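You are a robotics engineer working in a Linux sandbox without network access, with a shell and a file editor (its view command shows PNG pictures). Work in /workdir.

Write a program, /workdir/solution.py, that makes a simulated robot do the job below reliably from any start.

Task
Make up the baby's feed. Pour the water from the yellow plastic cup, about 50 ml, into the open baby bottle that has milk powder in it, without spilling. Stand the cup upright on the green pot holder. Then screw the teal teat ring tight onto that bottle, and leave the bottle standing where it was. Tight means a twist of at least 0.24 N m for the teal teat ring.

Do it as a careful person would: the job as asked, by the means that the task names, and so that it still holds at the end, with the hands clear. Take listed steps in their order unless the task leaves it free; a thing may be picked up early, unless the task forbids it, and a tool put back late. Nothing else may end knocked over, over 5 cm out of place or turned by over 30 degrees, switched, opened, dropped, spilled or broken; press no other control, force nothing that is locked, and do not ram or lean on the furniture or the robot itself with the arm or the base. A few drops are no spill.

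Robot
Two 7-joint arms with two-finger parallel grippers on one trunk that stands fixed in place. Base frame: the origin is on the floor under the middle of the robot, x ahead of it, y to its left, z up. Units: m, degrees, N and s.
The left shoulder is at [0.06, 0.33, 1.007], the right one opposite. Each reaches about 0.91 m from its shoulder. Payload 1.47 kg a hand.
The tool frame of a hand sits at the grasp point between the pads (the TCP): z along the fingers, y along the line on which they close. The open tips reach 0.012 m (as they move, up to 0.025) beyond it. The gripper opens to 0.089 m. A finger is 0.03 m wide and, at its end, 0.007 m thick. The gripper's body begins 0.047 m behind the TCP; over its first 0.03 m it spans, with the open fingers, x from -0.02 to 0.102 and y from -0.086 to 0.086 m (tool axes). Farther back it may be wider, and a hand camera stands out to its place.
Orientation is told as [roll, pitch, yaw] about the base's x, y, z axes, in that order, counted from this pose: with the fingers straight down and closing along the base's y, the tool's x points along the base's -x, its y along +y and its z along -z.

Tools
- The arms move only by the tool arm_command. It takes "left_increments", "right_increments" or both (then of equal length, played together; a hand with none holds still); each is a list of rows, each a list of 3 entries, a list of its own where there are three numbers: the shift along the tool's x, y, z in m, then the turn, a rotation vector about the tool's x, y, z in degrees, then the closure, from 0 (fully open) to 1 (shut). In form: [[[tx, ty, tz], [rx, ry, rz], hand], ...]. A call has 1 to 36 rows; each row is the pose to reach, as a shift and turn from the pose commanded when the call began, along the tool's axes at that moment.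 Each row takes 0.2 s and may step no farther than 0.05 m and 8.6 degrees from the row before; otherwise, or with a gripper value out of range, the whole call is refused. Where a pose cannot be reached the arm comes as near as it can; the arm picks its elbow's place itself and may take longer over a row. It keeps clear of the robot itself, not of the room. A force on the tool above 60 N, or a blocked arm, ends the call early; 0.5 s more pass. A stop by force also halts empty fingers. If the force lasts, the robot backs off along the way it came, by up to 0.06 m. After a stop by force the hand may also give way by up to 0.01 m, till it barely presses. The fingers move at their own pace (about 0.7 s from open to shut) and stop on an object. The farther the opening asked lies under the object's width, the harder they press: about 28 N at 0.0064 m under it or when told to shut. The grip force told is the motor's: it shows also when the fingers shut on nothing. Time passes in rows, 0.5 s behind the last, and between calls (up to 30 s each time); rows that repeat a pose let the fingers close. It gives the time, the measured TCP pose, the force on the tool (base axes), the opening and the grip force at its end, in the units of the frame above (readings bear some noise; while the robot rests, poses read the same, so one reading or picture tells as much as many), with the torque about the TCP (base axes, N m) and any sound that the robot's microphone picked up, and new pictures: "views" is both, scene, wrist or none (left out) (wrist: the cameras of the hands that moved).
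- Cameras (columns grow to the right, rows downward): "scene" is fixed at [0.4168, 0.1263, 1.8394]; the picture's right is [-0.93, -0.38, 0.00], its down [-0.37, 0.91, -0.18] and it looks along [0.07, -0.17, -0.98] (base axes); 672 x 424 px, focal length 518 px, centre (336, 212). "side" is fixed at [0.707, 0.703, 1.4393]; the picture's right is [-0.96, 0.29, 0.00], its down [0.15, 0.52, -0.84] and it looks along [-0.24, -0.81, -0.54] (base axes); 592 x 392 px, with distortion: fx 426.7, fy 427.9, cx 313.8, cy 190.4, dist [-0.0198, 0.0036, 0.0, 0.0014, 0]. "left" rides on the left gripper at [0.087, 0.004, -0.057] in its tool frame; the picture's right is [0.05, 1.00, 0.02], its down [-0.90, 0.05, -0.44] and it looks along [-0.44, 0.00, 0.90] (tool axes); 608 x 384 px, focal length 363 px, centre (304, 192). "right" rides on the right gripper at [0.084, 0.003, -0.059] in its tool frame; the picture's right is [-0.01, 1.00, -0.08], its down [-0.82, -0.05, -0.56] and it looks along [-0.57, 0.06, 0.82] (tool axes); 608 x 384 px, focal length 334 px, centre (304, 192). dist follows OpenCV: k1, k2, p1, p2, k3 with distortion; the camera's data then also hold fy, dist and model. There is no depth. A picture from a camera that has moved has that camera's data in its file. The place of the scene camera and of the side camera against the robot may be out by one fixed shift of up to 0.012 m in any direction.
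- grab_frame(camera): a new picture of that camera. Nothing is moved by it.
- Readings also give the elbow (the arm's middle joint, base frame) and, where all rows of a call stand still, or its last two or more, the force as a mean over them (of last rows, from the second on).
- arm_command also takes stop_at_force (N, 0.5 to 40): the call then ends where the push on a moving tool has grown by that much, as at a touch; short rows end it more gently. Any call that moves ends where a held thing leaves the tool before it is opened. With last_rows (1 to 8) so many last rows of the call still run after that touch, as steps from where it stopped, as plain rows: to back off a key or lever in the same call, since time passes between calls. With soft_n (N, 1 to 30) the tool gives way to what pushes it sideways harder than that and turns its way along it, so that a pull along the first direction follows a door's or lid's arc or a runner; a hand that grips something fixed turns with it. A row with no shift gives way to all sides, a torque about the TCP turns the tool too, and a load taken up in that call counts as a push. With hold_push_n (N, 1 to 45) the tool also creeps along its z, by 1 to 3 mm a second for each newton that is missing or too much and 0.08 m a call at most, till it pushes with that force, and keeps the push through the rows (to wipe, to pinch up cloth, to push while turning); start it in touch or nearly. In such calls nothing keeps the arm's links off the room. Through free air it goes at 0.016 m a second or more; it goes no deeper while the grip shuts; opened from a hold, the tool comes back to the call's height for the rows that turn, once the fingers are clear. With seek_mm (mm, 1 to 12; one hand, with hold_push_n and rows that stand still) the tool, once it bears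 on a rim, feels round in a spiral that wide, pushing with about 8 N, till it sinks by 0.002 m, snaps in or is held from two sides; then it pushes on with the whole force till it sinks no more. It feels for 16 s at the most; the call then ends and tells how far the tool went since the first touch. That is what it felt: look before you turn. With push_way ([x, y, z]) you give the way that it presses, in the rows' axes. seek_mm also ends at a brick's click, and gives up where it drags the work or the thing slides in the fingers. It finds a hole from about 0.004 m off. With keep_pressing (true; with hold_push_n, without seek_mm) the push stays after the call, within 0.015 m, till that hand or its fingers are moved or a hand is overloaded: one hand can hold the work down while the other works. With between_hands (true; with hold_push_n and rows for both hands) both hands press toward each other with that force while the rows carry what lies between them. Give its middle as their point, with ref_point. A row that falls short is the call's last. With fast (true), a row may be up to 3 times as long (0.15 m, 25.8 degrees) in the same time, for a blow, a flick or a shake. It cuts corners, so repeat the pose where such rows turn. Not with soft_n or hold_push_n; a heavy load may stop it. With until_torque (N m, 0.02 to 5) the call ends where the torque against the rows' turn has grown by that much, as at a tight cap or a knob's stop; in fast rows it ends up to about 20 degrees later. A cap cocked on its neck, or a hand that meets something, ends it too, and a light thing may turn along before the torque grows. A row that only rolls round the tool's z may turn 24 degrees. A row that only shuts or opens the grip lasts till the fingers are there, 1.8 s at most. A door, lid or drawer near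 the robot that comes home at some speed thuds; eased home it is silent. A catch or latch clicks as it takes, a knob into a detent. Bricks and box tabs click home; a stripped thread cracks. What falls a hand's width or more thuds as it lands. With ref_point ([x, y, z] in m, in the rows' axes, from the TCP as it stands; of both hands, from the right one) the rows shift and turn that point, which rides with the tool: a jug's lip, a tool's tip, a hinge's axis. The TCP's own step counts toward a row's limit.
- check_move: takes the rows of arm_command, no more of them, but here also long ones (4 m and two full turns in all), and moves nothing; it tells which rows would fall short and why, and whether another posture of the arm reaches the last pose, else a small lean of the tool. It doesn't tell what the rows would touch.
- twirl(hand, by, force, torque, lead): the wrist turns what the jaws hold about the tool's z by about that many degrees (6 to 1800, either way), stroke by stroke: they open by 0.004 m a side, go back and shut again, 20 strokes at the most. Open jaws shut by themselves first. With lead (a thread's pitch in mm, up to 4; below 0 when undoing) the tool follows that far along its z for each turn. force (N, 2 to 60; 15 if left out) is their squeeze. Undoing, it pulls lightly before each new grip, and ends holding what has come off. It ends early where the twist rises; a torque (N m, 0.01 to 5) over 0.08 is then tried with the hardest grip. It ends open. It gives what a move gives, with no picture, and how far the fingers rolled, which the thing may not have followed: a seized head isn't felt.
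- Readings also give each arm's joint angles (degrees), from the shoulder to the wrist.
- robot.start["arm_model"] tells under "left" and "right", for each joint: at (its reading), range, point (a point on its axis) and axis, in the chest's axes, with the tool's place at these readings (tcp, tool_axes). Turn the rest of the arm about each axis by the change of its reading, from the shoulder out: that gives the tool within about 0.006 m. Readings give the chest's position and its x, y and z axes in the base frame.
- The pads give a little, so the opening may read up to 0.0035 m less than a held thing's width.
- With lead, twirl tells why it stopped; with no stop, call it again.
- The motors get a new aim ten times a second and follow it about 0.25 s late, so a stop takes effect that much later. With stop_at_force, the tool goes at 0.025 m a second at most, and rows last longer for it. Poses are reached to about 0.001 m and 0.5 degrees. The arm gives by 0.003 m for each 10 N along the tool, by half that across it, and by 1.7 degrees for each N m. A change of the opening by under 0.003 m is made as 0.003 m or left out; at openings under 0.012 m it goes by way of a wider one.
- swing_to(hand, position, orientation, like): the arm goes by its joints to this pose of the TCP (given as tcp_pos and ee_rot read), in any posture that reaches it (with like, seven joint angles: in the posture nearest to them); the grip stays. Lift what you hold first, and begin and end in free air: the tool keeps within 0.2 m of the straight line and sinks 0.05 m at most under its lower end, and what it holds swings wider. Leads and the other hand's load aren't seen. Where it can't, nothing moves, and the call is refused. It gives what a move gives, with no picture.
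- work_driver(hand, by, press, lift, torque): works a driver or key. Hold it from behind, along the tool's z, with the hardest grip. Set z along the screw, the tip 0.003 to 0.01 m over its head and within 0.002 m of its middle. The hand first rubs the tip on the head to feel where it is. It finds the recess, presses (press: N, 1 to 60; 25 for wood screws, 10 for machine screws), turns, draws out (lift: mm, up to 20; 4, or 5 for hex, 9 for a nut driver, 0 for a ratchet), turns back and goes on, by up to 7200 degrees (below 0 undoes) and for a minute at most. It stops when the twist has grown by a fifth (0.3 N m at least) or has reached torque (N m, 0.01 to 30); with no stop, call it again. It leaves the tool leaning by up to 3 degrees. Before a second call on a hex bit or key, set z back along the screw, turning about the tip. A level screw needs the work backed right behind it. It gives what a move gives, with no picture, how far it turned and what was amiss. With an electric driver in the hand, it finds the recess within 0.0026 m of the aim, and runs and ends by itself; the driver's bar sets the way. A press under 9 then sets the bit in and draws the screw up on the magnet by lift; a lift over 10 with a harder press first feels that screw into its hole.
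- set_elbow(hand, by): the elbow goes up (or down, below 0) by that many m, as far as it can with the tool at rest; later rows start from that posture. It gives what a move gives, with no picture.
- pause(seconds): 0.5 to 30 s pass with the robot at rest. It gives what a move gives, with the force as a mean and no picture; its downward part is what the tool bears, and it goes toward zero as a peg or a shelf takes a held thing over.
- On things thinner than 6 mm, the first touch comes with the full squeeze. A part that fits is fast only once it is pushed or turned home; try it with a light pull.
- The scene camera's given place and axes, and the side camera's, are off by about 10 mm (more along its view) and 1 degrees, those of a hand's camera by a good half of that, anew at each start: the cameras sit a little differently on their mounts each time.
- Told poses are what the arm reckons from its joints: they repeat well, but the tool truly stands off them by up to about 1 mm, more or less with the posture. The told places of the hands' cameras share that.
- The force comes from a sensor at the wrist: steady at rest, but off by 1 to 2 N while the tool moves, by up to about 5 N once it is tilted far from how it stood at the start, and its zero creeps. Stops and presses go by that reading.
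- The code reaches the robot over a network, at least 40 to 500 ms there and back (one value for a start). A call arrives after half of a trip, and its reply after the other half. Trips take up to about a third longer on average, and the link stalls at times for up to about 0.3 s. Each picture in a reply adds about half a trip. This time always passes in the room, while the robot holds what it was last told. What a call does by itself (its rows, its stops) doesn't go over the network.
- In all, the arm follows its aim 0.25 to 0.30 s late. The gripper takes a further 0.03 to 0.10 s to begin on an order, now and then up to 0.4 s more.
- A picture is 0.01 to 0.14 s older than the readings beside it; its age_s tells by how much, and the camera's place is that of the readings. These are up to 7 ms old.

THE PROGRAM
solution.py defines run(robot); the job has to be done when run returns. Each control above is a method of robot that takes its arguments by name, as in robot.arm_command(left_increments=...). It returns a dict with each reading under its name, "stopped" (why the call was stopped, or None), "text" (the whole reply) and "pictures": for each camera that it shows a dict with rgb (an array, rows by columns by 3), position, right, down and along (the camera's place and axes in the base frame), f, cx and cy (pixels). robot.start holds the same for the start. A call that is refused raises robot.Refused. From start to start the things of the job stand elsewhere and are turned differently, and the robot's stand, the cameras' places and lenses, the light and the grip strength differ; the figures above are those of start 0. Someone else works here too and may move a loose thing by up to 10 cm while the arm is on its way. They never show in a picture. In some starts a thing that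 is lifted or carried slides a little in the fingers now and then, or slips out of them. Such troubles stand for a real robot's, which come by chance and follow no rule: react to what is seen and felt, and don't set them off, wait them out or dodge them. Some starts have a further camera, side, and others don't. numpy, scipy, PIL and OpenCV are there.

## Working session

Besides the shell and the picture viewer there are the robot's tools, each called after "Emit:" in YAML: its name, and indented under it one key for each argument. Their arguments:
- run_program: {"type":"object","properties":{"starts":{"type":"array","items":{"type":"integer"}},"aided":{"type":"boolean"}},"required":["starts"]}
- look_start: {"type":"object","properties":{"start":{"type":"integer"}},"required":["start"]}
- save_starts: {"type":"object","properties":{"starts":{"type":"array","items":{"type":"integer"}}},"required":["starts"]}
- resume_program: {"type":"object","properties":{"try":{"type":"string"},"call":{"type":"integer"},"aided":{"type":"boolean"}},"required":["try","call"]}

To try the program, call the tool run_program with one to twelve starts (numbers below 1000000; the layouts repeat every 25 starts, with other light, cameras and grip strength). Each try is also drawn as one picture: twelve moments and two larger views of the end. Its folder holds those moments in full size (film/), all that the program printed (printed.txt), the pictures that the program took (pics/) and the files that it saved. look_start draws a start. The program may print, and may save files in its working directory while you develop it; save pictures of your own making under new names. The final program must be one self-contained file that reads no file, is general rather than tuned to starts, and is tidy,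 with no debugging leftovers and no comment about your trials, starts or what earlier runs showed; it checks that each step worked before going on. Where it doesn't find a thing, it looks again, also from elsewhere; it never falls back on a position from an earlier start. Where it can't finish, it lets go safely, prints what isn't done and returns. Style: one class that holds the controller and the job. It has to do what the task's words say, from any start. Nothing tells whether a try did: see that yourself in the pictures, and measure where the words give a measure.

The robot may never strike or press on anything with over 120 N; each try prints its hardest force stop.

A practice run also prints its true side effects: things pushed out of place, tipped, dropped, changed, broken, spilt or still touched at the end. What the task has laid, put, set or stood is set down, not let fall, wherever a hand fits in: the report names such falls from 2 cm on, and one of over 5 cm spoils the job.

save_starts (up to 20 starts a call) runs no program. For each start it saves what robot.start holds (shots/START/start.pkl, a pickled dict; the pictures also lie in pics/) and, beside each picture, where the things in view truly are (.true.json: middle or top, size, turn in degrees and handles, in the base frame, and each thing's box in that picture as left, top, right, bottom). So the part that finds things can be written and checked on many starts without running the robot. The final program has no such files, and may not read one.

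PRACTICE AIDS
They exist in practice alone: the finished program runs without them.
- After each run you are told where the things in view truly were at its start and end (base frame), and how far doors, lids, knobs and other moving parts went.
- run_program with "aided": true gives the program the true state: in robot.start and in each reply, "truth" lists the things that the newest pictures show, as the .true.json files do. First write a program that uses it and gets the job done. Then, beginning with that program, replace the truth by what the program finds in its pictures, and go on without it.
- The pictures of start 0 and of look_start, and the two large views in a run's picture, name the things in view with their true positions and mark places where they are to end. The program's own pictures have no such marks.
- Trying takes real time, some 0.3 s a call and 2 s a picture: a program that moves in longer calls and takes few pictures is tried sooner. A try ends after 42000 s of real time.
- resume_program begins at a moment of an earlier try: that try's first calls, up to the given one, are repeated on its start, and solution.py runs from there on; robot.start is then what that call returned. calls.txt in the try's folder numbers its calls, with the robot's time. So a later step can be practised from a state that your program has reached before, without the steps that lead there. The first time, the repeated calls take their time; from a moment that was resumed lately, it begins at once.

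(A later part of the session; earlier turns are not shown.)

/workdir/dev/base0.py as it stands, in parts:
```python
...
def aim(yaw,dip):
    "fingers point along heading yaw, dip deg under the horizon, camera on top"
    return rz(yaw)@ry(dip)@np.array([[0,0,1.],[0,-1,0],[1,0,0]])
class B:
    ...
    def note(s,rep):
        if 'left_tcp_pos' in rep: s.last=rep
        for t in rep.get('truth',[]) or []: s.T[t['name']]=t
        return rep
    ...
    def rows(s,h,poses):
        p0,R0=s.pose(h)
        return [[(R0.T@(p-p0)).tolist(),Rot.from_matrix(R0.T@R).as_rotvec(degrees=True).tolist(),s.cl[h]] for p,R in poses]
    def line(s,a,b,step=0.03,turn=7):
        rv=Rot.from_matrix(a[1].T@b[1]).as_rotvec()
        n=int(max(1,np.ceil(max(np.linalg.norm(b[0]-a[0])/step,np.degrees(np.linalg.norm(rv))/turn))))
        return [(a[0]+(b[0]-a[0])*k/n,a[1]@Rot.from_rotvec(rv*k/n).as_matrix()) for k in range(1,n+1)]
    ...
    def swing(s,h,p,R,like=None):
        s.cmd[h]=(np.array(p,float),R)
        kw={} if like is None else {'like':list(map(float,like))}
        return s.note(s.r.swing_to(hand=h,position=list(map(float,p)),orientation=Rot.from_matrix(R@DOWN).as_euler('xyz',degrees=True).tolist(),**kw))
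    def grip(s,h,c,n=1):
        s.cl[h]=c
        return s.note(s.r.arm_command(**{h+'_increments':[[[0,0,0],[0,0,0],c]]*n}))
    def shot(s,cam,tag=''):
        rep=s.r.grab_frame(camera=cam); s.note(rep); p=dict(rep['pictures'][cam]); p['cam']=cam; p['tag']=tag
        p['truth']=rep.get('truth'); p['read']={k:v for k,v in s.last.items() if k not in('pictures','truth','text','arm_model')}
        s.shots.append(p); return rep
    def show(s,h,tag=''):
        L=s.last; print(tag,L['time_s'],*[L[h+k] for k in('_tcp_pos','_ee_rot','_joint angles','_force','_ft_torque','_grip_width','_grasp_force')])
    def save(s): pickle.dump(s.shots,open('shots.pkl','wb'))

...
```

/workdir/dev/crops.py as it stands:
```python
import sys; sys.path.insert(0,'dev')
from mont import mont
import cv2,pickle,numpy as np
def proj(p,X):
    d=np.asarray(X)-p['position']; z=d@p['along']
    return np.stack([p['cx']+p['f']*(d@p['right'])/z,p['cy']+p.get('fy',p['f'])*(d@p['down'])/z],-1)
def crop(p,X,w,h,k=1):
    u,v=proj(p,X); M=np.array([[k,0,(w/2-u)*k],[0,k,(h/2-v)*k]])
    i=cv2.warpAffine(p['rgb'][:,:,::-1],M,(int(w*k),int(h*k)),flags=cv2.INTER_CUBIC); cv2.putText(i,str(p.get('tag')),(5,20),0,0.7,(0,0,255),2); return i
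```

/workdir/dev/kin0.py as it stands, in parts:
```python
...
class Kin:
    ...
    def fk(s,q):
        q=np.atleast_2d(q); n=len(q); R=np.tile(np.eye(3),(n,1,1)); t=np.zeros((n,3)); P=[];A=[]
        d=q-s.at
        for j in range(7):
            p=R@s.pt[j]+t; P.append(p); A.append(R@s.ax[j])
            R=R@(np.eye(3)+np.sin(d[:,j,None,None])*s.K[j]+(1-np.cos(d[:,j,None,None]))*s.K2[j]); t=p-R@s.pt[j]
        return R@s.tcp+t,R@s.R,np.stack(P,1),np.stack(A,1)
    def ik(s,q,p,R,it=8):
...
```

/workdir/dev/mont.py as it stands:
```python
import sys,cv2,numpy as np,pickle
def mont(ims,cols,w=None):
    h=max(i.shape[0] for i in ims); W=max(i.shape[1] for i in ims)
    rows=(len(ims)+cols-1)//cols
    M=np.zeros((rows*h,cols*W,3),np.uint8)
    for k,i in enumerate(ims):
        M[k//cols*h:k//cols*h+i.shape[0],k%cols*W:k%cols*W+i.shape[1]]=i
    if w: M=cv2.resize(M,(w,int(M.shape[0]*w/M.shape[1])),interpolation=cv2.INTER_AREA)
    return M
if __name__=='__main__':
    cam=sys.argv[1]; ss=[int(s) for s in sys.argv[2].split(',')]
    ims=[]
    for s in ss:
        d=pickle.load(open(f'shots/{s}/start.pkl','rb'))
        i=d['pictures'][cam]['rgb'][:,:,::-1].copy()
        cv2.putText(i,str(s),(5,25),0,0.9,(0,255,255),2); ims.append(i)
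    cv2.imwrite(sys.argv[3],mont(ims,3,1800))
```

```bash
cd /workdir && python3 -c "
import sys; sys.path.insert(0,'dev')
from crops import *
S=pickle.load(open('runs/008_start0/shots.pkl','rb'))
print([(i,p['cam']) for i,p in enumerate(S)])
cv2.imwrite('dev/m1.png',mont([S[i]['rgb'][:,:,::-1] for i in (0,1,2,5,6,7,9,12,14,15,16,17)],3))
"
```

```text
[(0, 'right'), (1, 'right'), (2, 'right'), (3, 'right'), (4, 'left'), (5, 'left'), (6, 'left'), (7, 'side'), (8, 'left'), (9, 'left'), (10, 'right'), (11, 'right'), (12, 'right'), (13, 'right'), (14, 'right'), (15, 'left'), (16, 'side'), (17, 'left')]
```

View /workdir/dev/m1.png

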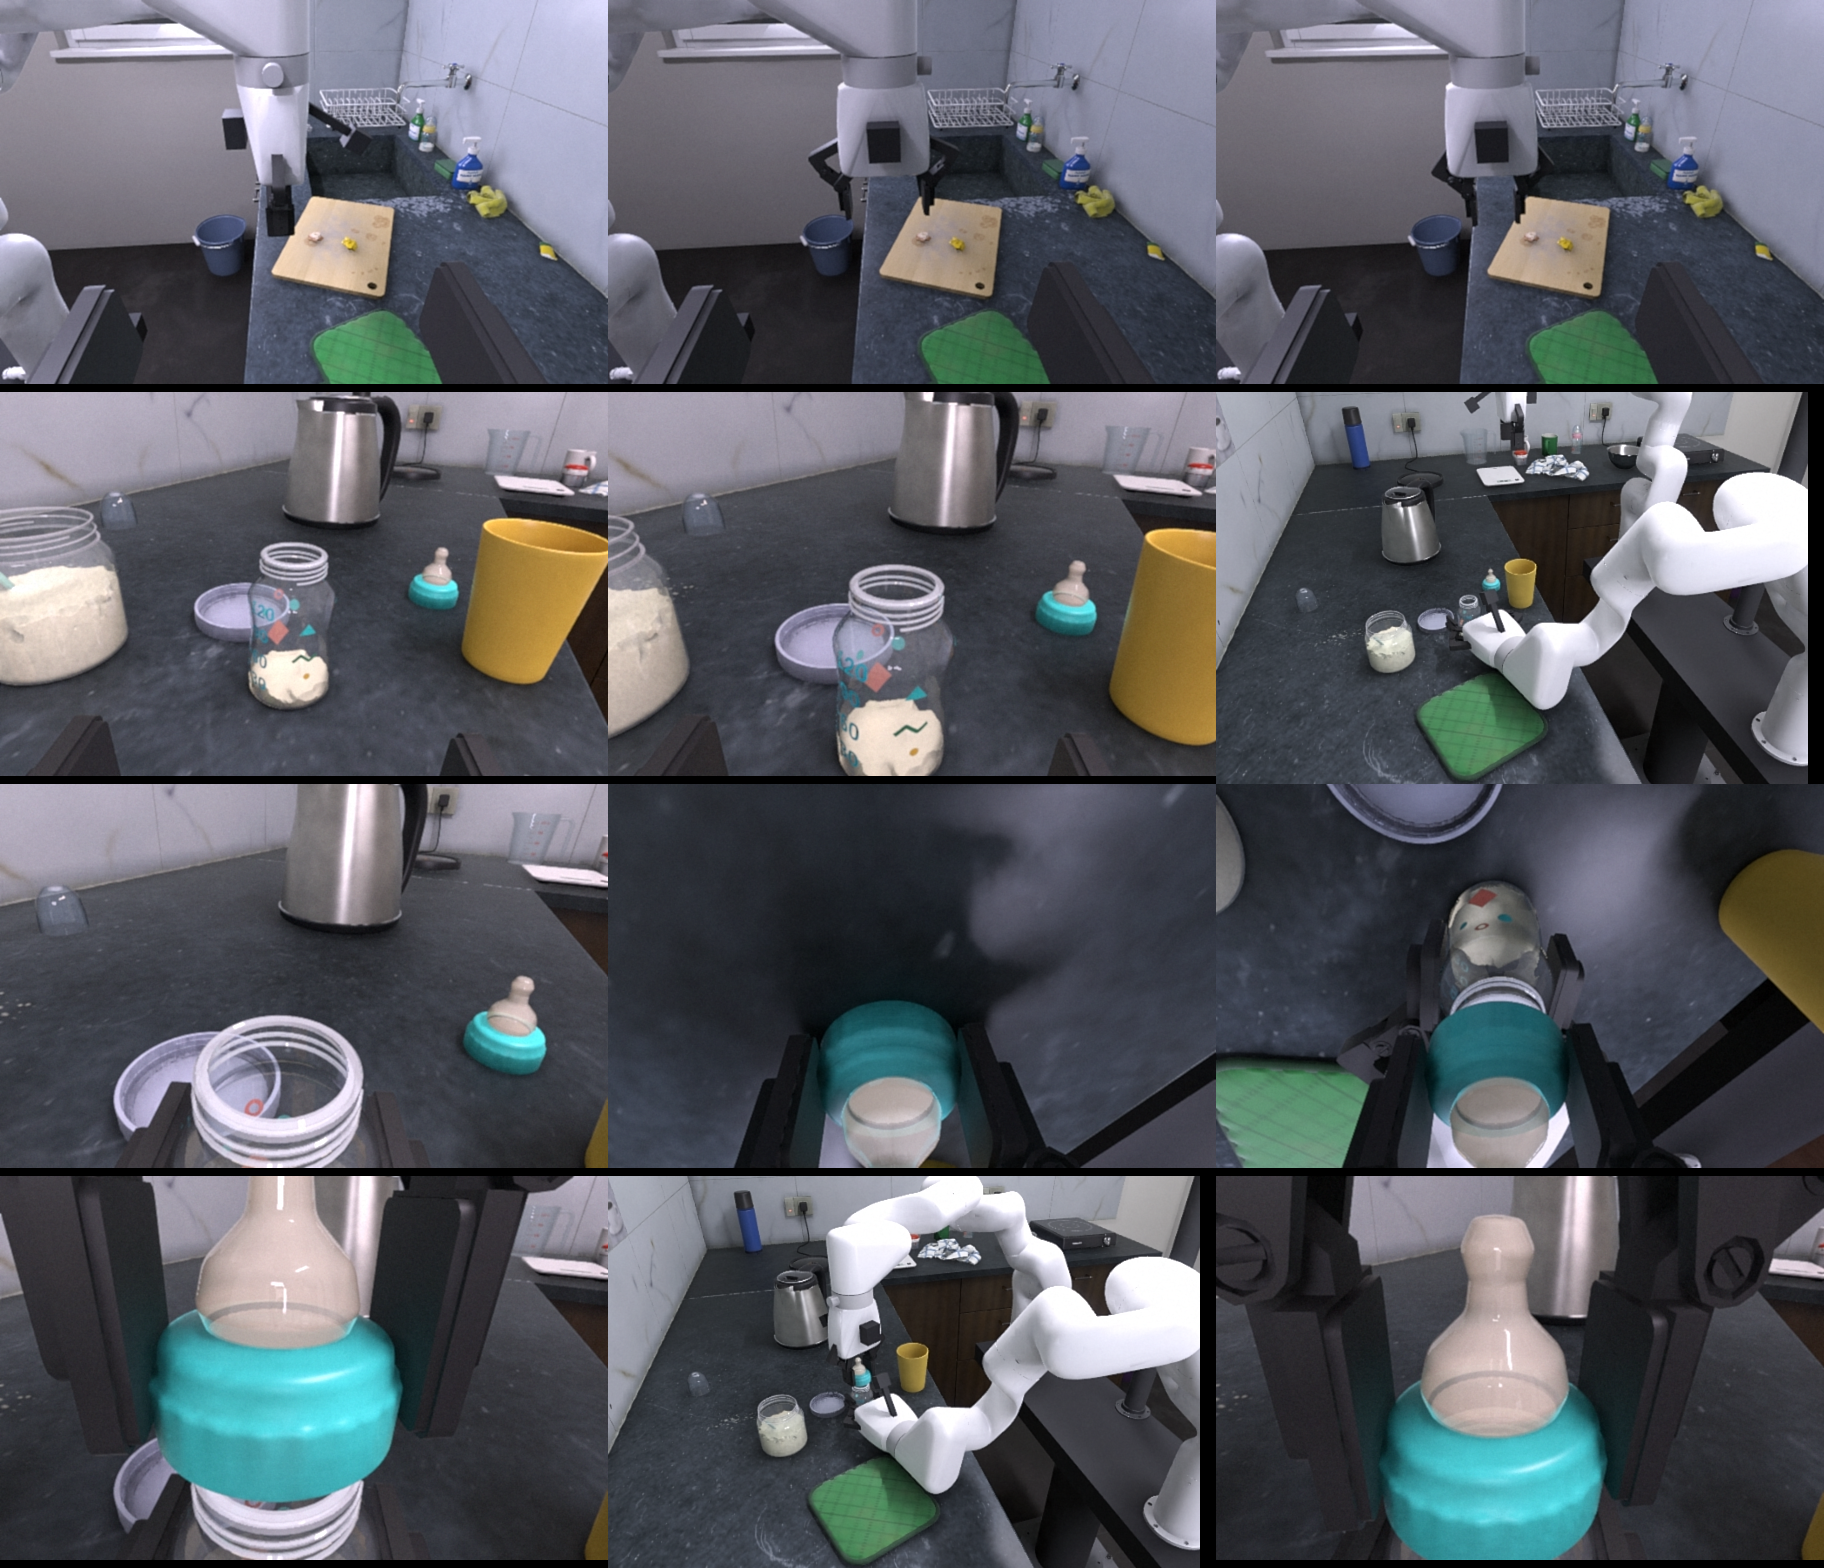

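```bash
cd /workdir && tail -2 runs/008_start0/calls.txt; cat > dev/e5.py <<'E'
def run(robot):
    b=B(robot); b.cl={'left':1.,'right':1.}; h='right'
    def turn(a,n=6,**kw):
        rep=b.note(robot.arm_command(right_increments=[[[0,0,0],[0,0,a*(i+1)/n],b.cl[h]] for i in range(n)],**kw)); return rep
    def st(tag):
        L=b.last; print(tag,L['time_s'],L['right_tcp_pos'],L['right_ee_rot'][2],'F',L['right_force'],'T',L['right_ft_torque'],L['left_ft_torque'],L['right_grip_width'],[(b.T[n]['centre'][2],b.T[n]['yaw'],b.T[n]['tilt']) for n in('teal teat ring','baby bottle')],L['stopped'],{k:v for k,v in L.items() if not k.startswith(('left','right','chest','text','truth','pictures','time','stop'))})
    st('0')
    turn(-35,hold_push_n=4); st('back')
    for i in range(12):
        rep=turn(70,8,hold_push_n=4,until_torque=0.3); st('fwd')
        if rep['stopped']: break
        b.grip(h,1-0.055/0.0887); turn(-70,3); b.grip(h,1)
    b.note(robot.pause(seconds=1)); st('rest'); b.shot('left')
    for i in range(10):
        turn(2,3); st('more')
    b.save()
E
cat dev/kin0.py dev/base0.py dev/e5.py > solution.py
```

```text
42 48.1 s arm_command
43 48.2 s grab_frame
```

Emit:
resume_program:
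  try: "runs/008_start0"
  call: 43
  aided: true

```text
start 0: the program ran to its end; ended at 131 s after 54 calls; force stops 0; side effects: bottle is still touched; bottle/cap is still touched; picture: runs/009_start0/film.png
truly, at the start (base frame, m): plastic cup middle [0.481, -0.121, 0.904], turned 179.0 degrees; baby bottle middle [0.619, -0.03, 0.9], turned 118.0 degrees; pot holder middle [0.645, 0.214, 0.86], turned 109.0 degrees; teal teat ring middle [0.537, -0.205, 0.881], turned -100.0 degrees
truly, at the end (base frame, m): plastic cup middle [0.481, -0.121, 0.904], turned 179.0 degrees; baby bottle middle [0.618, -0.029, 0.9], turned 125.0 degrees; pot holder middle [0.645, 0.214, 0.86], turned 109.0 degrees; teal teat ring middle [0.618, -0.029, 0.96], turned -90.0 degrees; jar lid middle [0.689, -0.093, 0.861], turned -32.0 degrees; milk powder jar middle [0.788, 0.002, 0.901], turned -38.0 degrees; measuring scoop middle [0.803, 0.016, 0.894], turned -129.0 degrees; baby bottle hood middle [0.982, -0.248, 0.879], turned -91.0 degrees; kettle lid middle [0.721, -0.459, 1.038], turned to -0.0 degrees (shut 0.0, open 80.0)
truly, parts that move: kettle lid turns from 0 (shut) to 80 (open) degrees: -0 at the start, -0 to -0 on the way, -0 at the end; right middle cupboard door turns from 0 (shut) to 92 (open) degrees: 0 at the start, 0 to 0 on the way, 0 at the end
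 0.05, 0.03] [0.05, 0.09, -0.06] 0.0452 [(0.962, 142.0, 0), (0.9, 127.0, 0)] None {}
fwd 99.2 [0.6196, -0.0314, 0.9526] 84.8 F [-3.4, -0.8, 5.5] T [-0.02, 0.17, 0.06] [-0.12, 0.1, -0.07] 0.0439 [(0.961, 71.0, 0), (0.9, 127.0, 0)] None {}
fwd 105.5 [0.6196, -0.0314, 0.9506] 85.0 F [-2.3, 1.1, 3.6] T [-0.03, 0.22, 0.05] [0.0, -0.04, -0.03] 0.0452 [(0.961, 1.0, 0), (0.9, 127.0, 0)] None {}
fwd 112.3 [0.6198, -0.0313, 0.9485] 85.1 F [-3.0, -0.4, 3.9] T [0.02, 0.11, 0.05] [0.05, 0.14, -0.04] 0.0452 [(0.96, -69.0, 0), (0.9, 127.0, 0)] None {}
fwd 118.0 [0.6209, -0.032, 0.9482] 152.6 F [1.3, 1.8, 1.0] T [0.01, 0.0, -0.37] [0.08, 0.04, 0.36] 0.0439 [(0.96, -72.0, 0), (0.9, 126.0, 0)] stopped in row 2 (right hand): the torque grew by the amount asked; the commanded pose is now the measured one {}
rest 119.5 [0.6209, -0.0317, 0.9482] 152.8 F [1.6, 0.4, 0.4] T [0.04, 0.03, -0.32] [-0.02, -0.01, 0.3] 0.0439 [(0.96, -71.0, 0), (0.9, 125.0, 0)] None {}
more 120.8 [0.6206, -0.0316, 0.9482] 151.8 F [0.4, -0.5, 0.4] T [0.02, 0.04, 0.26] [0.06, 0.05, -0.29] 0.0439 [(0.96, -73.0, 0), (0.9, 124.0, 0)] None {}
more 121.9 [0.6206, -0.0318, 0.9482] 150.0 F [0.0, -0.2, 0.2] T [0.0, -0.02, 0.29] [0.05, 0.05, -0.31] 0.0439 [(0.96, -74.0, 0), (0.9, 124.0, 0)] None {}
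more 123.1 [0.6205, -0.0319, 0.9482] 147.9 F [0.4, -0.2, 0.2] T [-0.01, 0.04, 0.24] [0.06, 0.06, -0.25] 0.0439 [(0.96, -76.0, 0), (0.9, 125.0, 0)] None {}
more 124.3 [0.6205, -0.0319, 0.9482] 146.0 F [0.5, -0.1, 0.0] T [-0.03, 0.03, 0.18] [0.04, 0.05, -0.21] 0.0439 [(0.96, -78.0, 0), (0.9, 125.0, 0)] None {}
more 125.5 [0.6205, -0.032, 0.9482] 143.8 F [0.3, -0.2, 0.0] T [-0.03, 0.02, 0.14] [0.03, 0.05, -0.16] 0.0439 [(0.96, -80.0, 0), (0.9, 125.0, 0)] None {}
more 126.7 [0.6205, -0.0321, 0.9481] 141.7 F [0.1, -0.2, 0.1] T [-0.02, 0.01, 0.08] [0.07, 0.06, -0.09] 0.0439 [(0.96, -83.0, 0), (0.9, 125.0, 0)] None {}
more 127.9 [0.621, -0.031, 0.9481] 139.6 F [0.0, -1.1, -0.1] T [-0.01, 0.04, 0.05] [0.04, 0.06, -0.07] 0.0439 [(0.96, -85.0, 0), (0.9, 125.0, 0)] None {}
more 129.0 [0.6206, -0.0317, 0.9479] 137.3 F [-0.5, -0.9, 0.1] T [-0.02, 0.02, 0.05] [0.04, 0.07, -0.05] 0.0439 [(0.96, -87.0, 0), (0.9, 125.0, 0)] None {}
more 130.2 [0.6204, -0.032, 0.9479] 135.7 F [-0.1, -0.8, 0.0] T [-0.01, 0.04, 0.06] [0.03, 0.06, -0.05] 0.0439 [(0.96, -89.0, 0), (0.9, 125.0, 0)] None {}
more 131.4 [0.6205, -0.0319, 0.9479] 133.9 F [-2.3, -1.6, 0.7] T [-0.03, 0.09, 0.17] [0.0, 0.08, -0.16] 0.0439 [(0.96, -90.0, 0), (0.9, 125.0, 0)] None {}
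```

```bash
cd /workdir && cat $(ls -d runs/* | tail -1)/printed.txt | cut -c1-330 | head -16
```

```text
0 48.2 [0.6201, -0.0318, 0.9659] 119.8 F [0.1, 0.2, 1.0] T [0.0, 0.09, -0.01] [0.01, -0.09, 0.02] 0.0449 [(0.966, -101.0, 0), (0.9, 119.0, 1)] None {'taken': '', 'arm_model': {'left': {'at': [78.12, -18.42, -33.64, 83.25, -10.91, 111.82, -138.24], 'range': [[-175.0, 175.0], [-116.0, 118.0], [-175.0, 175.0], [-3.0, 181.0], [-175.
back 50.1 [0.6222, -0.0319, 0.9653] 153.4 F [2.1, 0.5, 2.9] T [0.22, -0.05, -0.85] [-0.09, 0.09, 0.85] 0.0456 [(0.966, -88.0, 0), (0.9, 129.0, 0)] None {}
fwd 52.3 [0.6193, -0.0321, 0.9647] 84.8 F [-3.1, -2.0, 3.5] T [-0.09, 0.07, 0.01] [0.12, 0.2, 0.05] 0.0456 [(0.966, -157.0, 0), (0.9, 127.0, 0)] None {}
fwd 58.4 [0.6198, -0.0311, 0.9639] 85.2 F [-3.4, 1.4, 3.3] T [0.02, 0.08, 0.04] [0.16, 0.18, 0.02] 0.0445 [(0.965, 133.0, 0), (0.9, 127.0, 0)] None {}
fwd 65.1 [0.6198, -0.0311, 0.9626] 85.0 F [-2.3, 1.3, 3.6] T [-0.02, 0.12, 0.05] [-0.02, 0.11, -0.11] 0.0452 [(0.964, 63.0, 0), (0.9, 127.0, 0)] None {}
fwd 71.8 [0.6196, -0.0313, 0.9614] 85.0 F [-2.8, -0.2, 3.0] T [-0.07, -0.03, 0.05] [0.34, 0.3, 0.02] 0.0456 [(0.964, -8.0, 0), (0.9, 127.0, 0)] None {}
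fwd 78.5 [0.6195, -0.031, 0.9587] 84.9 F [-3.3, -1.0, 4.6] T [-0.05, 0.01, 0.01] [0.5, 0.33, 0.1] 0.0445 [(0.963, -78.0, 0), (0.9, 127.0, 0)] None {}
fwd 85.2 [0.6196, -0.0312, 0.9573] 85.1 F [-3.2, -0.4, 3.3] T [0.03, 0.07, 0.01] [0.13, 0.17, -0.04] 0.0452 [(0.963, -148.0, 0), (0.9, 127.0, 0)] None {}
fwd 92.1 [0.6199, -0.0312, 0.9553] 85.0 F [-3.0, 0.4, 3.8] T [-0.02, 0.05, 0.03] [0.05, 0.09, -0.06] 0.0452 [(0.962, 142.0, 0), (0.9, 127.0, 0)] None {}
fwd 99.2 [0.6196, -0.0314, 0.9526] 84.8 F [-3.4, -0.8, 5.5] T [-0.02, 0.17, 0.06] [-0.12, 0.1, -0.07] 0.0439 [(0.961, 71.0, 0), (0.9, 127.0, 0)] None {}
fwd 105.5 [0.6196, -0.0314, 0.9506] 85.0 F [-2.3, 1.1, 3.6] T [-0.03, 0.22, 0.05] [0.0, -0.04, -0.03] 0.0452 [(0.961, 1.0, 0), (0.9, 127.0, 0)] None {}
fwd 112.3 [0.6198, -0.0313, 0.9485] 85.1 F [-3.0, -0.4, 3.9] T [0.02, 0.11, 0.05] [0.05, 0.14, -0.04] 0.0452 [(0.96, -69.0, 0), (0.9, 127.0, 0)] None {}
fwd 118.0 [0.6209, -0.032, 0.9482] 152.6 F [1.3, 1.8, 1.0] T [0.01, 0.0, -0.37] [0.08, 0.04, 0.36] 0.0439 [(0.96, -72.0, 0), (0.9, 126.0, 0)] stopped in row 2 (right hand): the torque grew by the amount asked; the commanded pose is now the measured one {}
rest 119.5 [0.6209, -0.0317, 0.9482] 152.8 F [1.6, 0.4, 0.4] T [0.04, 0.03, -0.32] [-0.02, -0.01, 0.3] 0.0439 [(0.96, -71.0, 0), (0.9, 125.0, 0)] None {}
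more 120.8 [0.6206, -0.0316, 0.9482] 151.8 F [0.4, -0.5, 0.4] T [0.02, 0.04, 0.26] [0.06, 0.05, -0.29] 0.0439 [(0.96, -73.0, 0), (0.9, 124.0, 0)] None {}
more 121.9 [0.6206, -0.0318, 0.9482] 150.0 F [0.0, -0.2, 0.2] T [0.0, -0.02, 0.29] [0.05, 0.05, -0.31] 0.0439 [(0.96, -74.0, 0), (0.9, 124.0, 0)] None {}
```

```bash
cd /workdir && cat > dev/e5.py <<'E'
def run(robot):
    b=B(robot); b.cl={'left':1.,'right':1.}; h='right'
    def turn(a,n=6,lead=0,**kw):
        rep=b.note(robot.arm_command(right_increments=[[[0,0,lead*a/360*(i+1)/n],[0,0,a*(i+1)/n],b.cl[h]] for i in range(n)],**kw)); return rep
    def st(tag):
        L=b.last; print(tag,L['time_s'],L['right_tcp_pos'][2],L['right_ee_rot'][2],'F',L['right_force'],'T',L['right_ft_torque'][2],L['left_ft_torque'][2],L['right_grip_width'],[(b.T[n]['centre'][2],b.T[n]['yaw']) for n in('teal teat ring','baby bottle')],(L['stopped'] or '')[:20],{k:v for k,v in L.items() if not k.startswith(('left','right','chest','text','truth','pictures','time','stop','arm_'))})
    b.grip(h,1-0.055/0.0887); turn(-35,3); b.grip(h,1); st('0')
    for i in range(18):
        rep=turn(70,8,0.003,until_torque=0.3); st('fwd')
        if rep['stopped']: break
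        b.grip(h,1-0.055/0.0887); turn(-70,3); b.grip(h,1)
    b.note(robot.pause(seconds=1)); st('rest'); b.shot('left')
    for i in range(14):
        turn(3,3,0.003); st('more')
    b.save()
E
cat dev/kin0.py dev/base0.py dev/e5.py > solution.py
```

```text
(no output)
```

Emit:
resume_program:
  try: "runs/008_start0"
  call: 43
  aided: true

```text
start 0: the program ran to its end; ended at 139 s after 64 calls; force stops 0; side effects: bottle is still touched; bottle/cap is still touched; picture: runs/010_start0/film.png
truly, at the start (base frame, m): plastic cup middle [0.481, -0.121, 0.904], turned 179.0 degrees; baby bottle middle [0.619, -0.03, 0.9], turned 118.0 degrees; pot holder middle [0.645, 0.214, 0.86], turned 109.0 degrees; teal teat ring middle [0.537, -0.205, 0.881], turned -100.0 degrees
truly, at the end (base frame, m): plastic cup middle [0.481, -0.121, 0.904], turned 179.0 degrees; baby bottle middle [0.618, -0.028, 0.9], turned 110.0 degrees; pot holder middle [0.645, 0.214, 0.86], turned 109.0 degrees; teal teat ring middle [0.618, -0.028, 0.959], turned 179.0 degrees; jar lid middle [0.689, -0.093, 0.861], turned -32.0 degrees; milk powder jar middle [0.788, 0.002, 0.901], turned -38.0 degrees; measuring scoop middle [0.803, 0.016, 0.894], turned -129.0 degrees; baby bottle hood middle [0.982, -0.248, 0.879], turned -91.0 degrees; kettle lid middle [0.721, -0.459, 1.038], turned to -0.0 degrees (shut 0.0, open 80.0)
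truly, parts that move: kettle lid turns from 0 (shut) to 80 (open) degrees: -0 at the start, -0 to -0 on the way, -0 at the end
0.0456 [(0.965, 119.0), (0.9, 119.0)]  {}
fwd 66.2 0.9643 84.9 F [-0.8, -0.1, 0.6] T 0.05 -0.06 0.0452 [(0.964, 49.0), (0.9, 119.0)]  {}
fwd 72.3 0.9637 85.0 F [-1.2, 0.2, 0.1] T 0.0 -0.04 0.0439 [(0.964, -21.0), (0.9, 119.0)]  {}
fwd 78.5 0.9628 85.0 F [-0.4, -0.3, 0.1] T 0.02 -0.04 0.0456 [(0.963, -91.0), (0.9, 119.0)]  {}
fwd 84.3 0.9625 84.9 F [-1.1, -0.2, 0.3] T 0.04 -0.07 0.0452 [(0.963, -161.0), (0.9, 119.0)]  {}
fwd 90.6 0.9615 85.1 F [-0.3, -0.2, -0.1] T -0.01 -0.01 0.0445 [(0.962, 129.0), (0.9, 119.0)]  {}
fwd 96.4 0.9613 84.9 F [0.2, -0.6, 0.0] T 0.0 -0.05 0.0456 [(0.962, 59.0), (0.9, 119.0)]  {}
fwd 102.4 0.9609 84.9 F [-0.8, -0.5, 1.6] T 0.0 -0.03 0.0452 [(0.961, -11.0), (0.9, 119.0)]  {}
fwd 109.2 0.9601 84.9 F [-0.4, -0.8, 1.0] T 0.04 -0.04 0.0439 [(0.96, -81.0), (0.9, 119.0)]  {}
fwd 115.1 0.9591 85.1 F [-1.4, -0.4, 0.2] T 0.13 -0.09 0.0456 [(0.96, -151.0), (0.9, 119.0)]  {}
fwd 120.4 0.9592 142.8 F [0.5, 0.7, -0.1] T -0.39 0.37 0.0452 [(0.96, -163.0), (0.9, 119.0)] stopped in row 3 (ri {}
rest 122.0 0.9592 143.1 F [-0.1, 0.8, -0.1] T -0.37 0.37 0.0452 [(0.96, -163.0), (0.9, 119.0)]  {}
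more 123.2 0.9592 141.5 F [-0.8, -0.3, 0.0] T 0.39 -0.39 0.0452 [(0.96, -165.0), (0.9, 118.0)]  {}
more 124.4 0.9592 138.6 F [0.3, -0.1, 0.1] T 0.42 -0.39 0.0452 [(0.96, -168.0), (0.9, 118.0)]  {}
more 125.6 0.959 135.7 F [1.0, 0.0, -0.1] T 0.45 -0.49 0.0452 [(0.96, -170.0), (0.9, 118.0)]  {}
more 126.8 0.959 132.5 F [0.0, -0.9, 0.2] T 0.45 -0.47 0.0452 [(0.96, -174.0), (0.9, 118.0)]  {}
more 128.0 0.959 130.9 F [-1.7, -1.4, 0.3] T 1.03 -0.98 0.0452 [(0.96, -175.0), (0.9, 117.0)]  {}
more 129.2 0.959 127.5 F [-0.4, -1.5, -0.1] T 0.97 -0.96 0.0456 [(0.96, -175.0), (0.9, 117.0)]  {}
more 130.3 0.959 124.5 F [0.2, -1.3, 0.0] T 0.89 -0.88 0.0456 [(0.96, -175.0), (0.9, 117.0)]  {}
more 131.5 0.9589 121.2 F [-0.8, -2.0, -0.1] T 0.81 -0.83 0.0456 [(0.96, -175.0), (0.9, 117.0)]  {}
more 132.7 0.959 118.3 F [-1.8, -2.7, 0.7] T 0.76 -0.73 0.0452 [(0.96, -175.0), (0.9, 117.0)]  {}
more 133.9 0.9589 114.7 F [-0.6, -1.4, 0.0] T 0.58 -0.56 0.0449 [(0.96, -174.0), (0.9, 117.0)]  {}
more 135.1 0.959 112.1 F [-1.5, -1.9, -0.2] T 0.57 -0.54 0.0445 [(0.96, -174.0), (0.9, 117.0)]  {}
more 136.3 0.9589 109.4 F [-1.9, -2.1, 0.3] T 1.03 -1.04 0.0439 [(0.959, -176.0), (0.9, 116.0)]  {}
more 137.5 0.9591 106.5 F [-1.5, -1.8, 0.5] T 1.01 -0.99 0.0439 [(0.959, -178.0), (0.9, 113.0)]  {}
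more 138.6 0.9591 103.5 F [-2.0, -0.1, 0.2] T 0.98 -1.04 0.0439 [(0.959, 179.0), (0.9, 110.0)]  {}
```

```bash
cd /workdir && cat $(ls -d runs/* | tail -1)/printed.txt | cut -c1-230 | head -18
```

```text
0 52.2 0.9656 154.9 F [0.2, 0.3, 0.5] T 0.0 -0.01 0.0439 [(0.966, -101.0), (0.9, 119.0)]  {}
fwd 54.4 0.9649 85.0 F [-1.3, -0.7, 1.8] T 0.04 -0.06 0.0439 [(0.966, -171.0), (0.9, 119.0)]  {}
fwd 60.4 0.9644 84.6 F [-1.5, -0.4, 0.9] T 0.02 0.01 0.0456 [(0.965, 119.0), (0.9, 119.0)]  {}
fwd 66.2 0.9643 84.9 F [-0.8, -0.1, 0.6] T 0.05 -0.06 0.0452 [(0.964, 49.0), (0.9, 119.0)]  {}
fwd 72.3 0.9637 85.0 F [-1.2, 0.2, 0.1] T 0.0 -0.04 0.0439 [(0.964, -21.0), (0.9, 119.0)]  {}
fwd 78.5 0.9628 85.0 F [-0.4, -0.3, 0.1] T 0.02 -0.04 0.0456 [(0.963, -91.0), (0.9, 119.0)]  {}
fwd 84.3 0.9625 84.9 F [-1.1, -0.2, 0.3] T 0.04 -0.07 0.0452 [(0.963, -161.0), (0.9, 119.0)]  {}
fwd 90.6 0.9615 85.1 F [-0.3, -0.2, -0.1] T -0.01 -0.01 0.0445 [(0.962, 129.0), (0.9, 119.0)]  {}
fwd 96.4 0.9613 84.9 F [0.2, -0.6, 0.0] T 0.0 -0.05 0.0456 [(0.962, 59.0), (0.9, 119.0)]  {}
fwd 102.4 0.9609 84.9 F [-0.8, -0.5, 1.6] T 0.0 -0.03 0.0452 [(0.961, -11.0), (0.9, 119.0)]  {}
fwd 109.2 0.9601 84.9 F [-0.4, -0.8, 1.0] T 0.04 -0.04 0.0439 [(0.96, -81.0), (0.9, 119.0)]  {}
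fwd 115.1 0.9591 85.1 F [-1.4, -0.4, 0.2] T 0.13 -0.09 0.0456 [(0.96, -151.0), (0.9, 119.0)]  {}
fwd 120.4 0.9592 142.8 F [0.5, 0.7, -0.1] T -0.39 0.37 0.0452 [(0.96, -163.0), (0.9, 119.0)] stopped in row 3 (ri {}
rest 122.0 0.9592 143.1 F [-0.1, 0.8, -0.1] T -0.37 0.37 0.0452 [(0.96, -163.0), (0.9, 119.0)]  {}
more 123.2 0.9592 141.5 F [-0.8, -0.3, 0.0] T 0.39 -0.39 0.0452 [(0.96, -165.0), (0.9, 118.0)]  {}
more 124.4 0.9592 138.6 F [0.3, -0.1, 0.1] T 0.42 -0.39 0.0452 [(0.96, -168.0), (0.9, 118.0)]  {}
more 125.6 0.959 135.7 F [1.0, 0.0, -0.1] T 0.45 -0.49 0.0452 [(0.96, -170.0), (0.9, 118.0)]  {}
more 126.8 0.959 132.5 F [0.0, -0.9, 0.2] T 0.45 -0.47 0.0452 [(0.96, -174.0), (0.9, 118.0)]  {}
```

```bash
cd /workdir && cat > dev/e6.py <<'E'
def run(robot):
    b=B(robot); H=('left','right'); sh={h:Kin(robot.start,h).pt[0] for h in H}
    def pose(h,a,r,z,head,dip): return np.array([sh[h][0]+r*np.cos(np.radians(a)),sh[h][1]+r*np.sin(np.radians(a)),z]),aim(head,dip)
    for h,s in zip(H,(1,-1)):
        b.swing(h,*pose(h,s*50,0.33,1.27,s*50,75),[-50,-35,0,70,0,90,0]); b.show(h)
    b.shot('scene')
    if 'side' in robot.start['pictures']: b.shot('side')
    for v in [(-42,0.52,1.25,-42,50),(-15,0.62,1.2,-60,72),(0,0.40,1.16,0,25),(0,0.66,1.27,0,55),(15,0.60,1.16,60,72),(42,0.52,1.25,42,50)]:
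        goal={h:pose(h,*v) for h in H}; n=max(len(b.line(b.pose(h),goal[h],0.04,8)) for h in H); rows={}
        for h in H:
            a=b.pose(h); rv=Rot.from_matrix(a[1].T@goal[h][1]).as_rotvec()
            rows[h+'_increments']=b.rows(h,[(a[0]+(goal[h][0]-a[0])*k/n,a[1]@Rot.from_rotvec(rv*k/n).as_matrix()) for k in range(1,n+1)])
        b.note(robot.arm_command(**rows)); b.cmd=goal
        for h in H: b.show(h); b.shot(h)
    b.save(); pickle.dump((b.T,{k:v for k,v in robot.start.items() if k!='pictures'}),open('truth.pkl','wb'))
E
cat dev/kin0.py dev/base0.py dev/e6.py > solution.py
```

```text
(no output)
```

Emit:
run_program:
  starts: [1]
  aided: true

```text
start 1: the program ran to its end; ended at 33 s after 22 calls; force stops 0; side effects: none; picture: runs/011_start1/film.png
truly, at the start (base frame, m): plastic cup middle [0.415, 0.072, 0.896], turned -10.0 degrees; baby bottle middle [0.609, -0.259, 0.892], turned -86.0 degrees; pot holder middle [0.67, 0.179, 0.852], turned -155.0 degrees; kettle switch middle [0.581, -0.389, 1.035], turned to 0.0 degrees (shut 0.0, open 12.0); jar lid middle [0.607, -0.084, 0.853], turned -142.0 degrees; teal teat ring middle [0.545, -0.203, 0.873], turned -115.0 degrees
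truly, at the end (base frame, m): plastic cup middle [0.415, 0.072, 0.896], turned -10.0 degrees; baby bottle middle [0.609, -0.259, 0.892], turned -86.0 degrees; pot holder middle [0.67, 0.179, 0.852], turned -155.0 degrees; jar lid middle [0.607, -0.084, 0.853], turned -142.0 degrees
truly, parts that move: kettle switch turns from 0 (shut) to 12 (open) degrees: 0 at the start, 0 to 0 on the way, 0 at the end; kettle lid turns from 0 (shut) to 80 (open) degrees: -0 at the start, -0 to -0 on the way, -0 at the end
 3.5 [0.2717, 0.5826, 1.27] [0.1, 15.0, -129.7] [-50.3, -29.1, 0.1, 97.1, 0.1, 96.9, 0.1] [-0.3, 0.4, -0.5] [-0.03, -0.05, -0.02] 0.0889 0.1
 7.2 [0.272, -0.583, 1.2702] [-0.1, 15.0, 129.8] [-50.2, -28.9, 0.0, 97.0, 0.1, 96.9, 0.1] [0.0, 0.3, 0.2] [-0.03, 0.02, 0.0] 0.0889 0.0
 12.3 [0.4467, -0.0186, 1.25] [0.1, 39.9, 138.2] [-22.3, -28.8, 46.0, 103.6, 34.8, 59.4, -22.5] [0.4, -0.1, -0.7] [-0.02, -0.01, 0.0] 0.0889 0.1
 12.3 [0.4475, -0.6776, 1.2495] [0.1, 39.9, 138.0] [-45.6, -17.2, 3.1, 105.4, 1.3, 51.9, -0.7] [-0.4, -0.1, 1.2] [0.09, 0.04, 0.03] 0.0889 0.1
 16.0 [0.6583, 0.1695, 1.2005] [-0.1, 18.1, 119.8] [-8.4, 35.5, 42.9, 38.4, -13.3, 98.0, -38.3] [0.5, -0.4, 0.7] [0.06, 0.1, -0.01] 0.0889 0.1
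 16.0 [0.6589, -0.4899, 1.202] [-0.1, 18.2, 120.0] [-18.4, 33.5, 22.5, 36.3, -28.3, 100.8, 51.4] [-0.6, 0.2, 1.3] [0.01, -0.05, 0.02] 0.0889 0.1
 20.2 [0.4598, 0.3305, 1.1594] [0.3, 64.9, -179.7] [-33.3, -61.1, 29.8, 154.5, 70.5, 27.5, -50.2] [-1.1, 1.0, -1.9] [-0.06, -0.33, -0.13] 0.0889 0.0
 20.2 [0.4605, -0.3297, 1.1593] [0.0, 65.1, 180.0] [-2.3, -53.8, 3.7, 161.0, 10.0, 7.8, -7.2] [-0.2, 0.2, 0.9] [-0.01, 0.12, -0.02] 0.0889 0.1
 24.6 [0.7186, 0.3312, 1.2713] [0.2, 35.1, 179.9] [-143.3, -28.4, 116.4, 55.2, 35.6, 75.1, -14.3] [-0.3, 0.4, -0.8] [-0.05, -0.12, -0.03] 0.0889 0.1
 24.6 [0.7196, -0.3301, 1.2724] [0.1, 35.1, -179.9] [-6.1, 19.1, 9.1, 56.0, -4.1, 70.0, 1.7] [0.2, -0.1, 0.7] [0.01, 0.08, 0.01] 0.0889 0.1
 28.8 [0.6402, 0.4847, 1.16] [0.1, 18.3, -120.0] [-143.4, -36.4, 101.4, 65.8, 27.6, 86.9, 29.3] [-0.7, 0.6, -0.4] [-0.07, -0.11, -0.03] 0.0889 0.1
 28.8 [0.6403, -0.1754, 1.1602] [-0.1, 18.2, -120.0] [-6.1, 19.1, 21.3, 66.3, 6.4, 83.3, -46.6] [0.9, 0.2, -0.1] [-0.03, 0.13, 0.04] 0.0889 0.0
 32.2 [0.4463, 0.6777, 1.2497] [0.0, 40.2, -137.8] [-94.8, -24.6, 39.7, 104.8, 26.6, 55.7, -17.4] [-1.9, 1.2, -1.2] [-0.05, -0.28, -0.2] 0.0889 0.1
 32.2 [0.4461, 0.0183, 1.2496] [0.1, 39.9, -137.7] [0.1, -21.3, 32.4, 104.9, 19.7, 54.2, -13.4] [0.5, 0.3, 0.3] [-0.05, 0.09, 0.02] 0.0889 0.0
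```

```bash
cd /workdir; python3 -c "
import sys,glob; sys.path.insert(0,'dev')
from crops import *
S=pickle.load(open(sorted(glob.glob('runs/*'))[-1]+'/shots.pkl','rb'))
cv2.imwrite('dev/m1.png',mont([p['rgb'][:384,:608,::-1] for p in S],4,1700))
"
```

```text
(no output)
```

View /workdir/dev/m1.png

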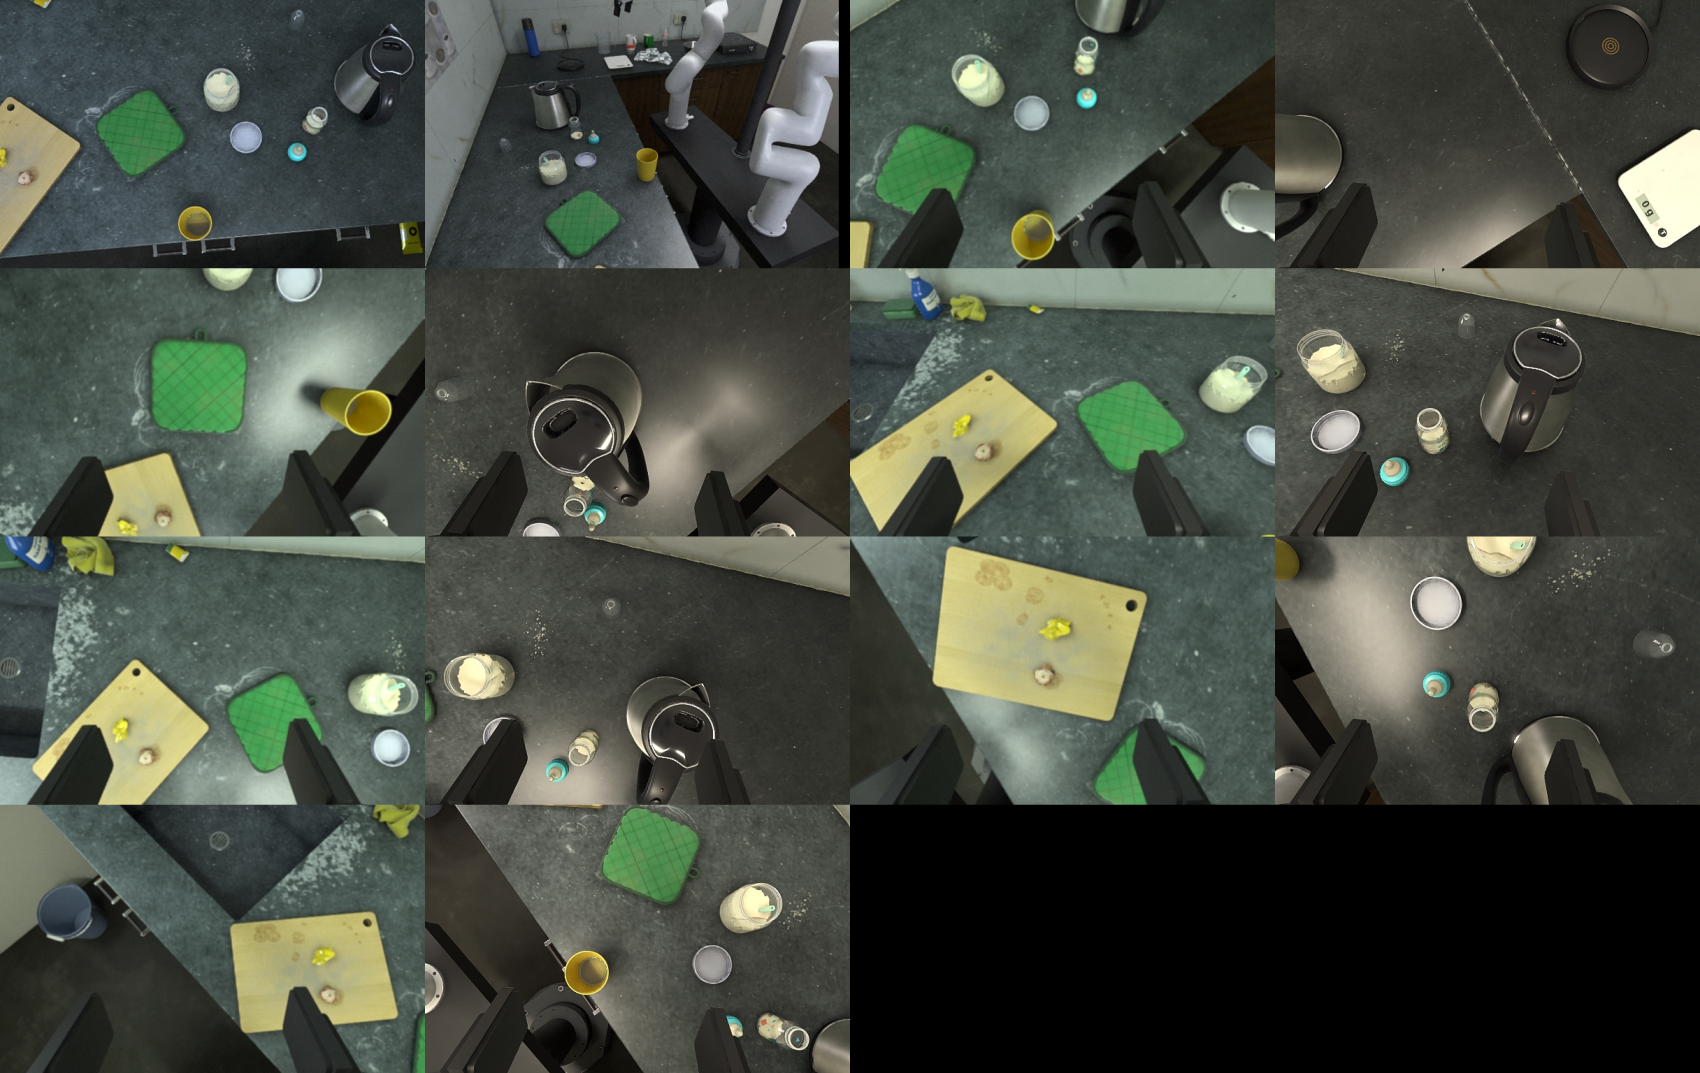

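```bash
cd /workdir && cat > dev/e6.py <<'E'
def run(robot):
    b=B(robot); H=('left','right'); K={h:Kin(robot.start,h) for h in H}; sh={h:K[h].pt[0] for h in H}
    def pose(h,a,r,z,head,dip): return np.array([sh[h][0]+r*np.cos(np.radians(a)),sh[h][1]+r*np.sin(np.radians(a)),z]),aim(head,dip)
    def park(h):
        q=[-50,-30,0,97,0,97,0]; p,R,_,_=K[h].fk(np.radians(q)); b.swing(h,p[0],R[0],q)
    for h in H: park(h)
    b.shot('scene')
    c=np.mean([b.T[n]['centre'] for n in('plastic cup','baby bottle','pot holder')],0)
    for h,s in zip(H,(-1,1)):
        ac=s*np.degrees(np.arctan2(*(c-sh[h])[1::-1])); ac=min(ac,48)
        for da,r,z,dh,dip in [(-42,0.52,1.27,0,48),(-28,0.62,1.20,55,60),(-16,0.68,1.27,0,52),(-10,0.45,1.18,0,32),(0,0.63,1.17,-45,75),(12,0.56,1.25,0,52)]:
            a=s*(ac+da); p,R=pose(h,a,r,z,a+s*dh,dip); q,e=K[h].ik(np.radians([ac+da,0,0,90,0,60,0]),p,R,30)
            b.swing(h,p,R,np.degrees(q[0])); b.shot(h)
            if np.abs(b.last[h+'_joint angles']-np.degrees(q[0])).max()>20: print('off',h,da,np.degrees(q).round(),b.last[h+'_joint angles'])
        park(h)
    b.save(); pickle.dump((b.T,{k:v for k,v in robot.start.items() if k!='pictures'}),open('truth.pkl','wb'))
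E
cat dev/kin0.py dev/base0.py dev/e6.py > solution.py
```

```text
(no output)
```

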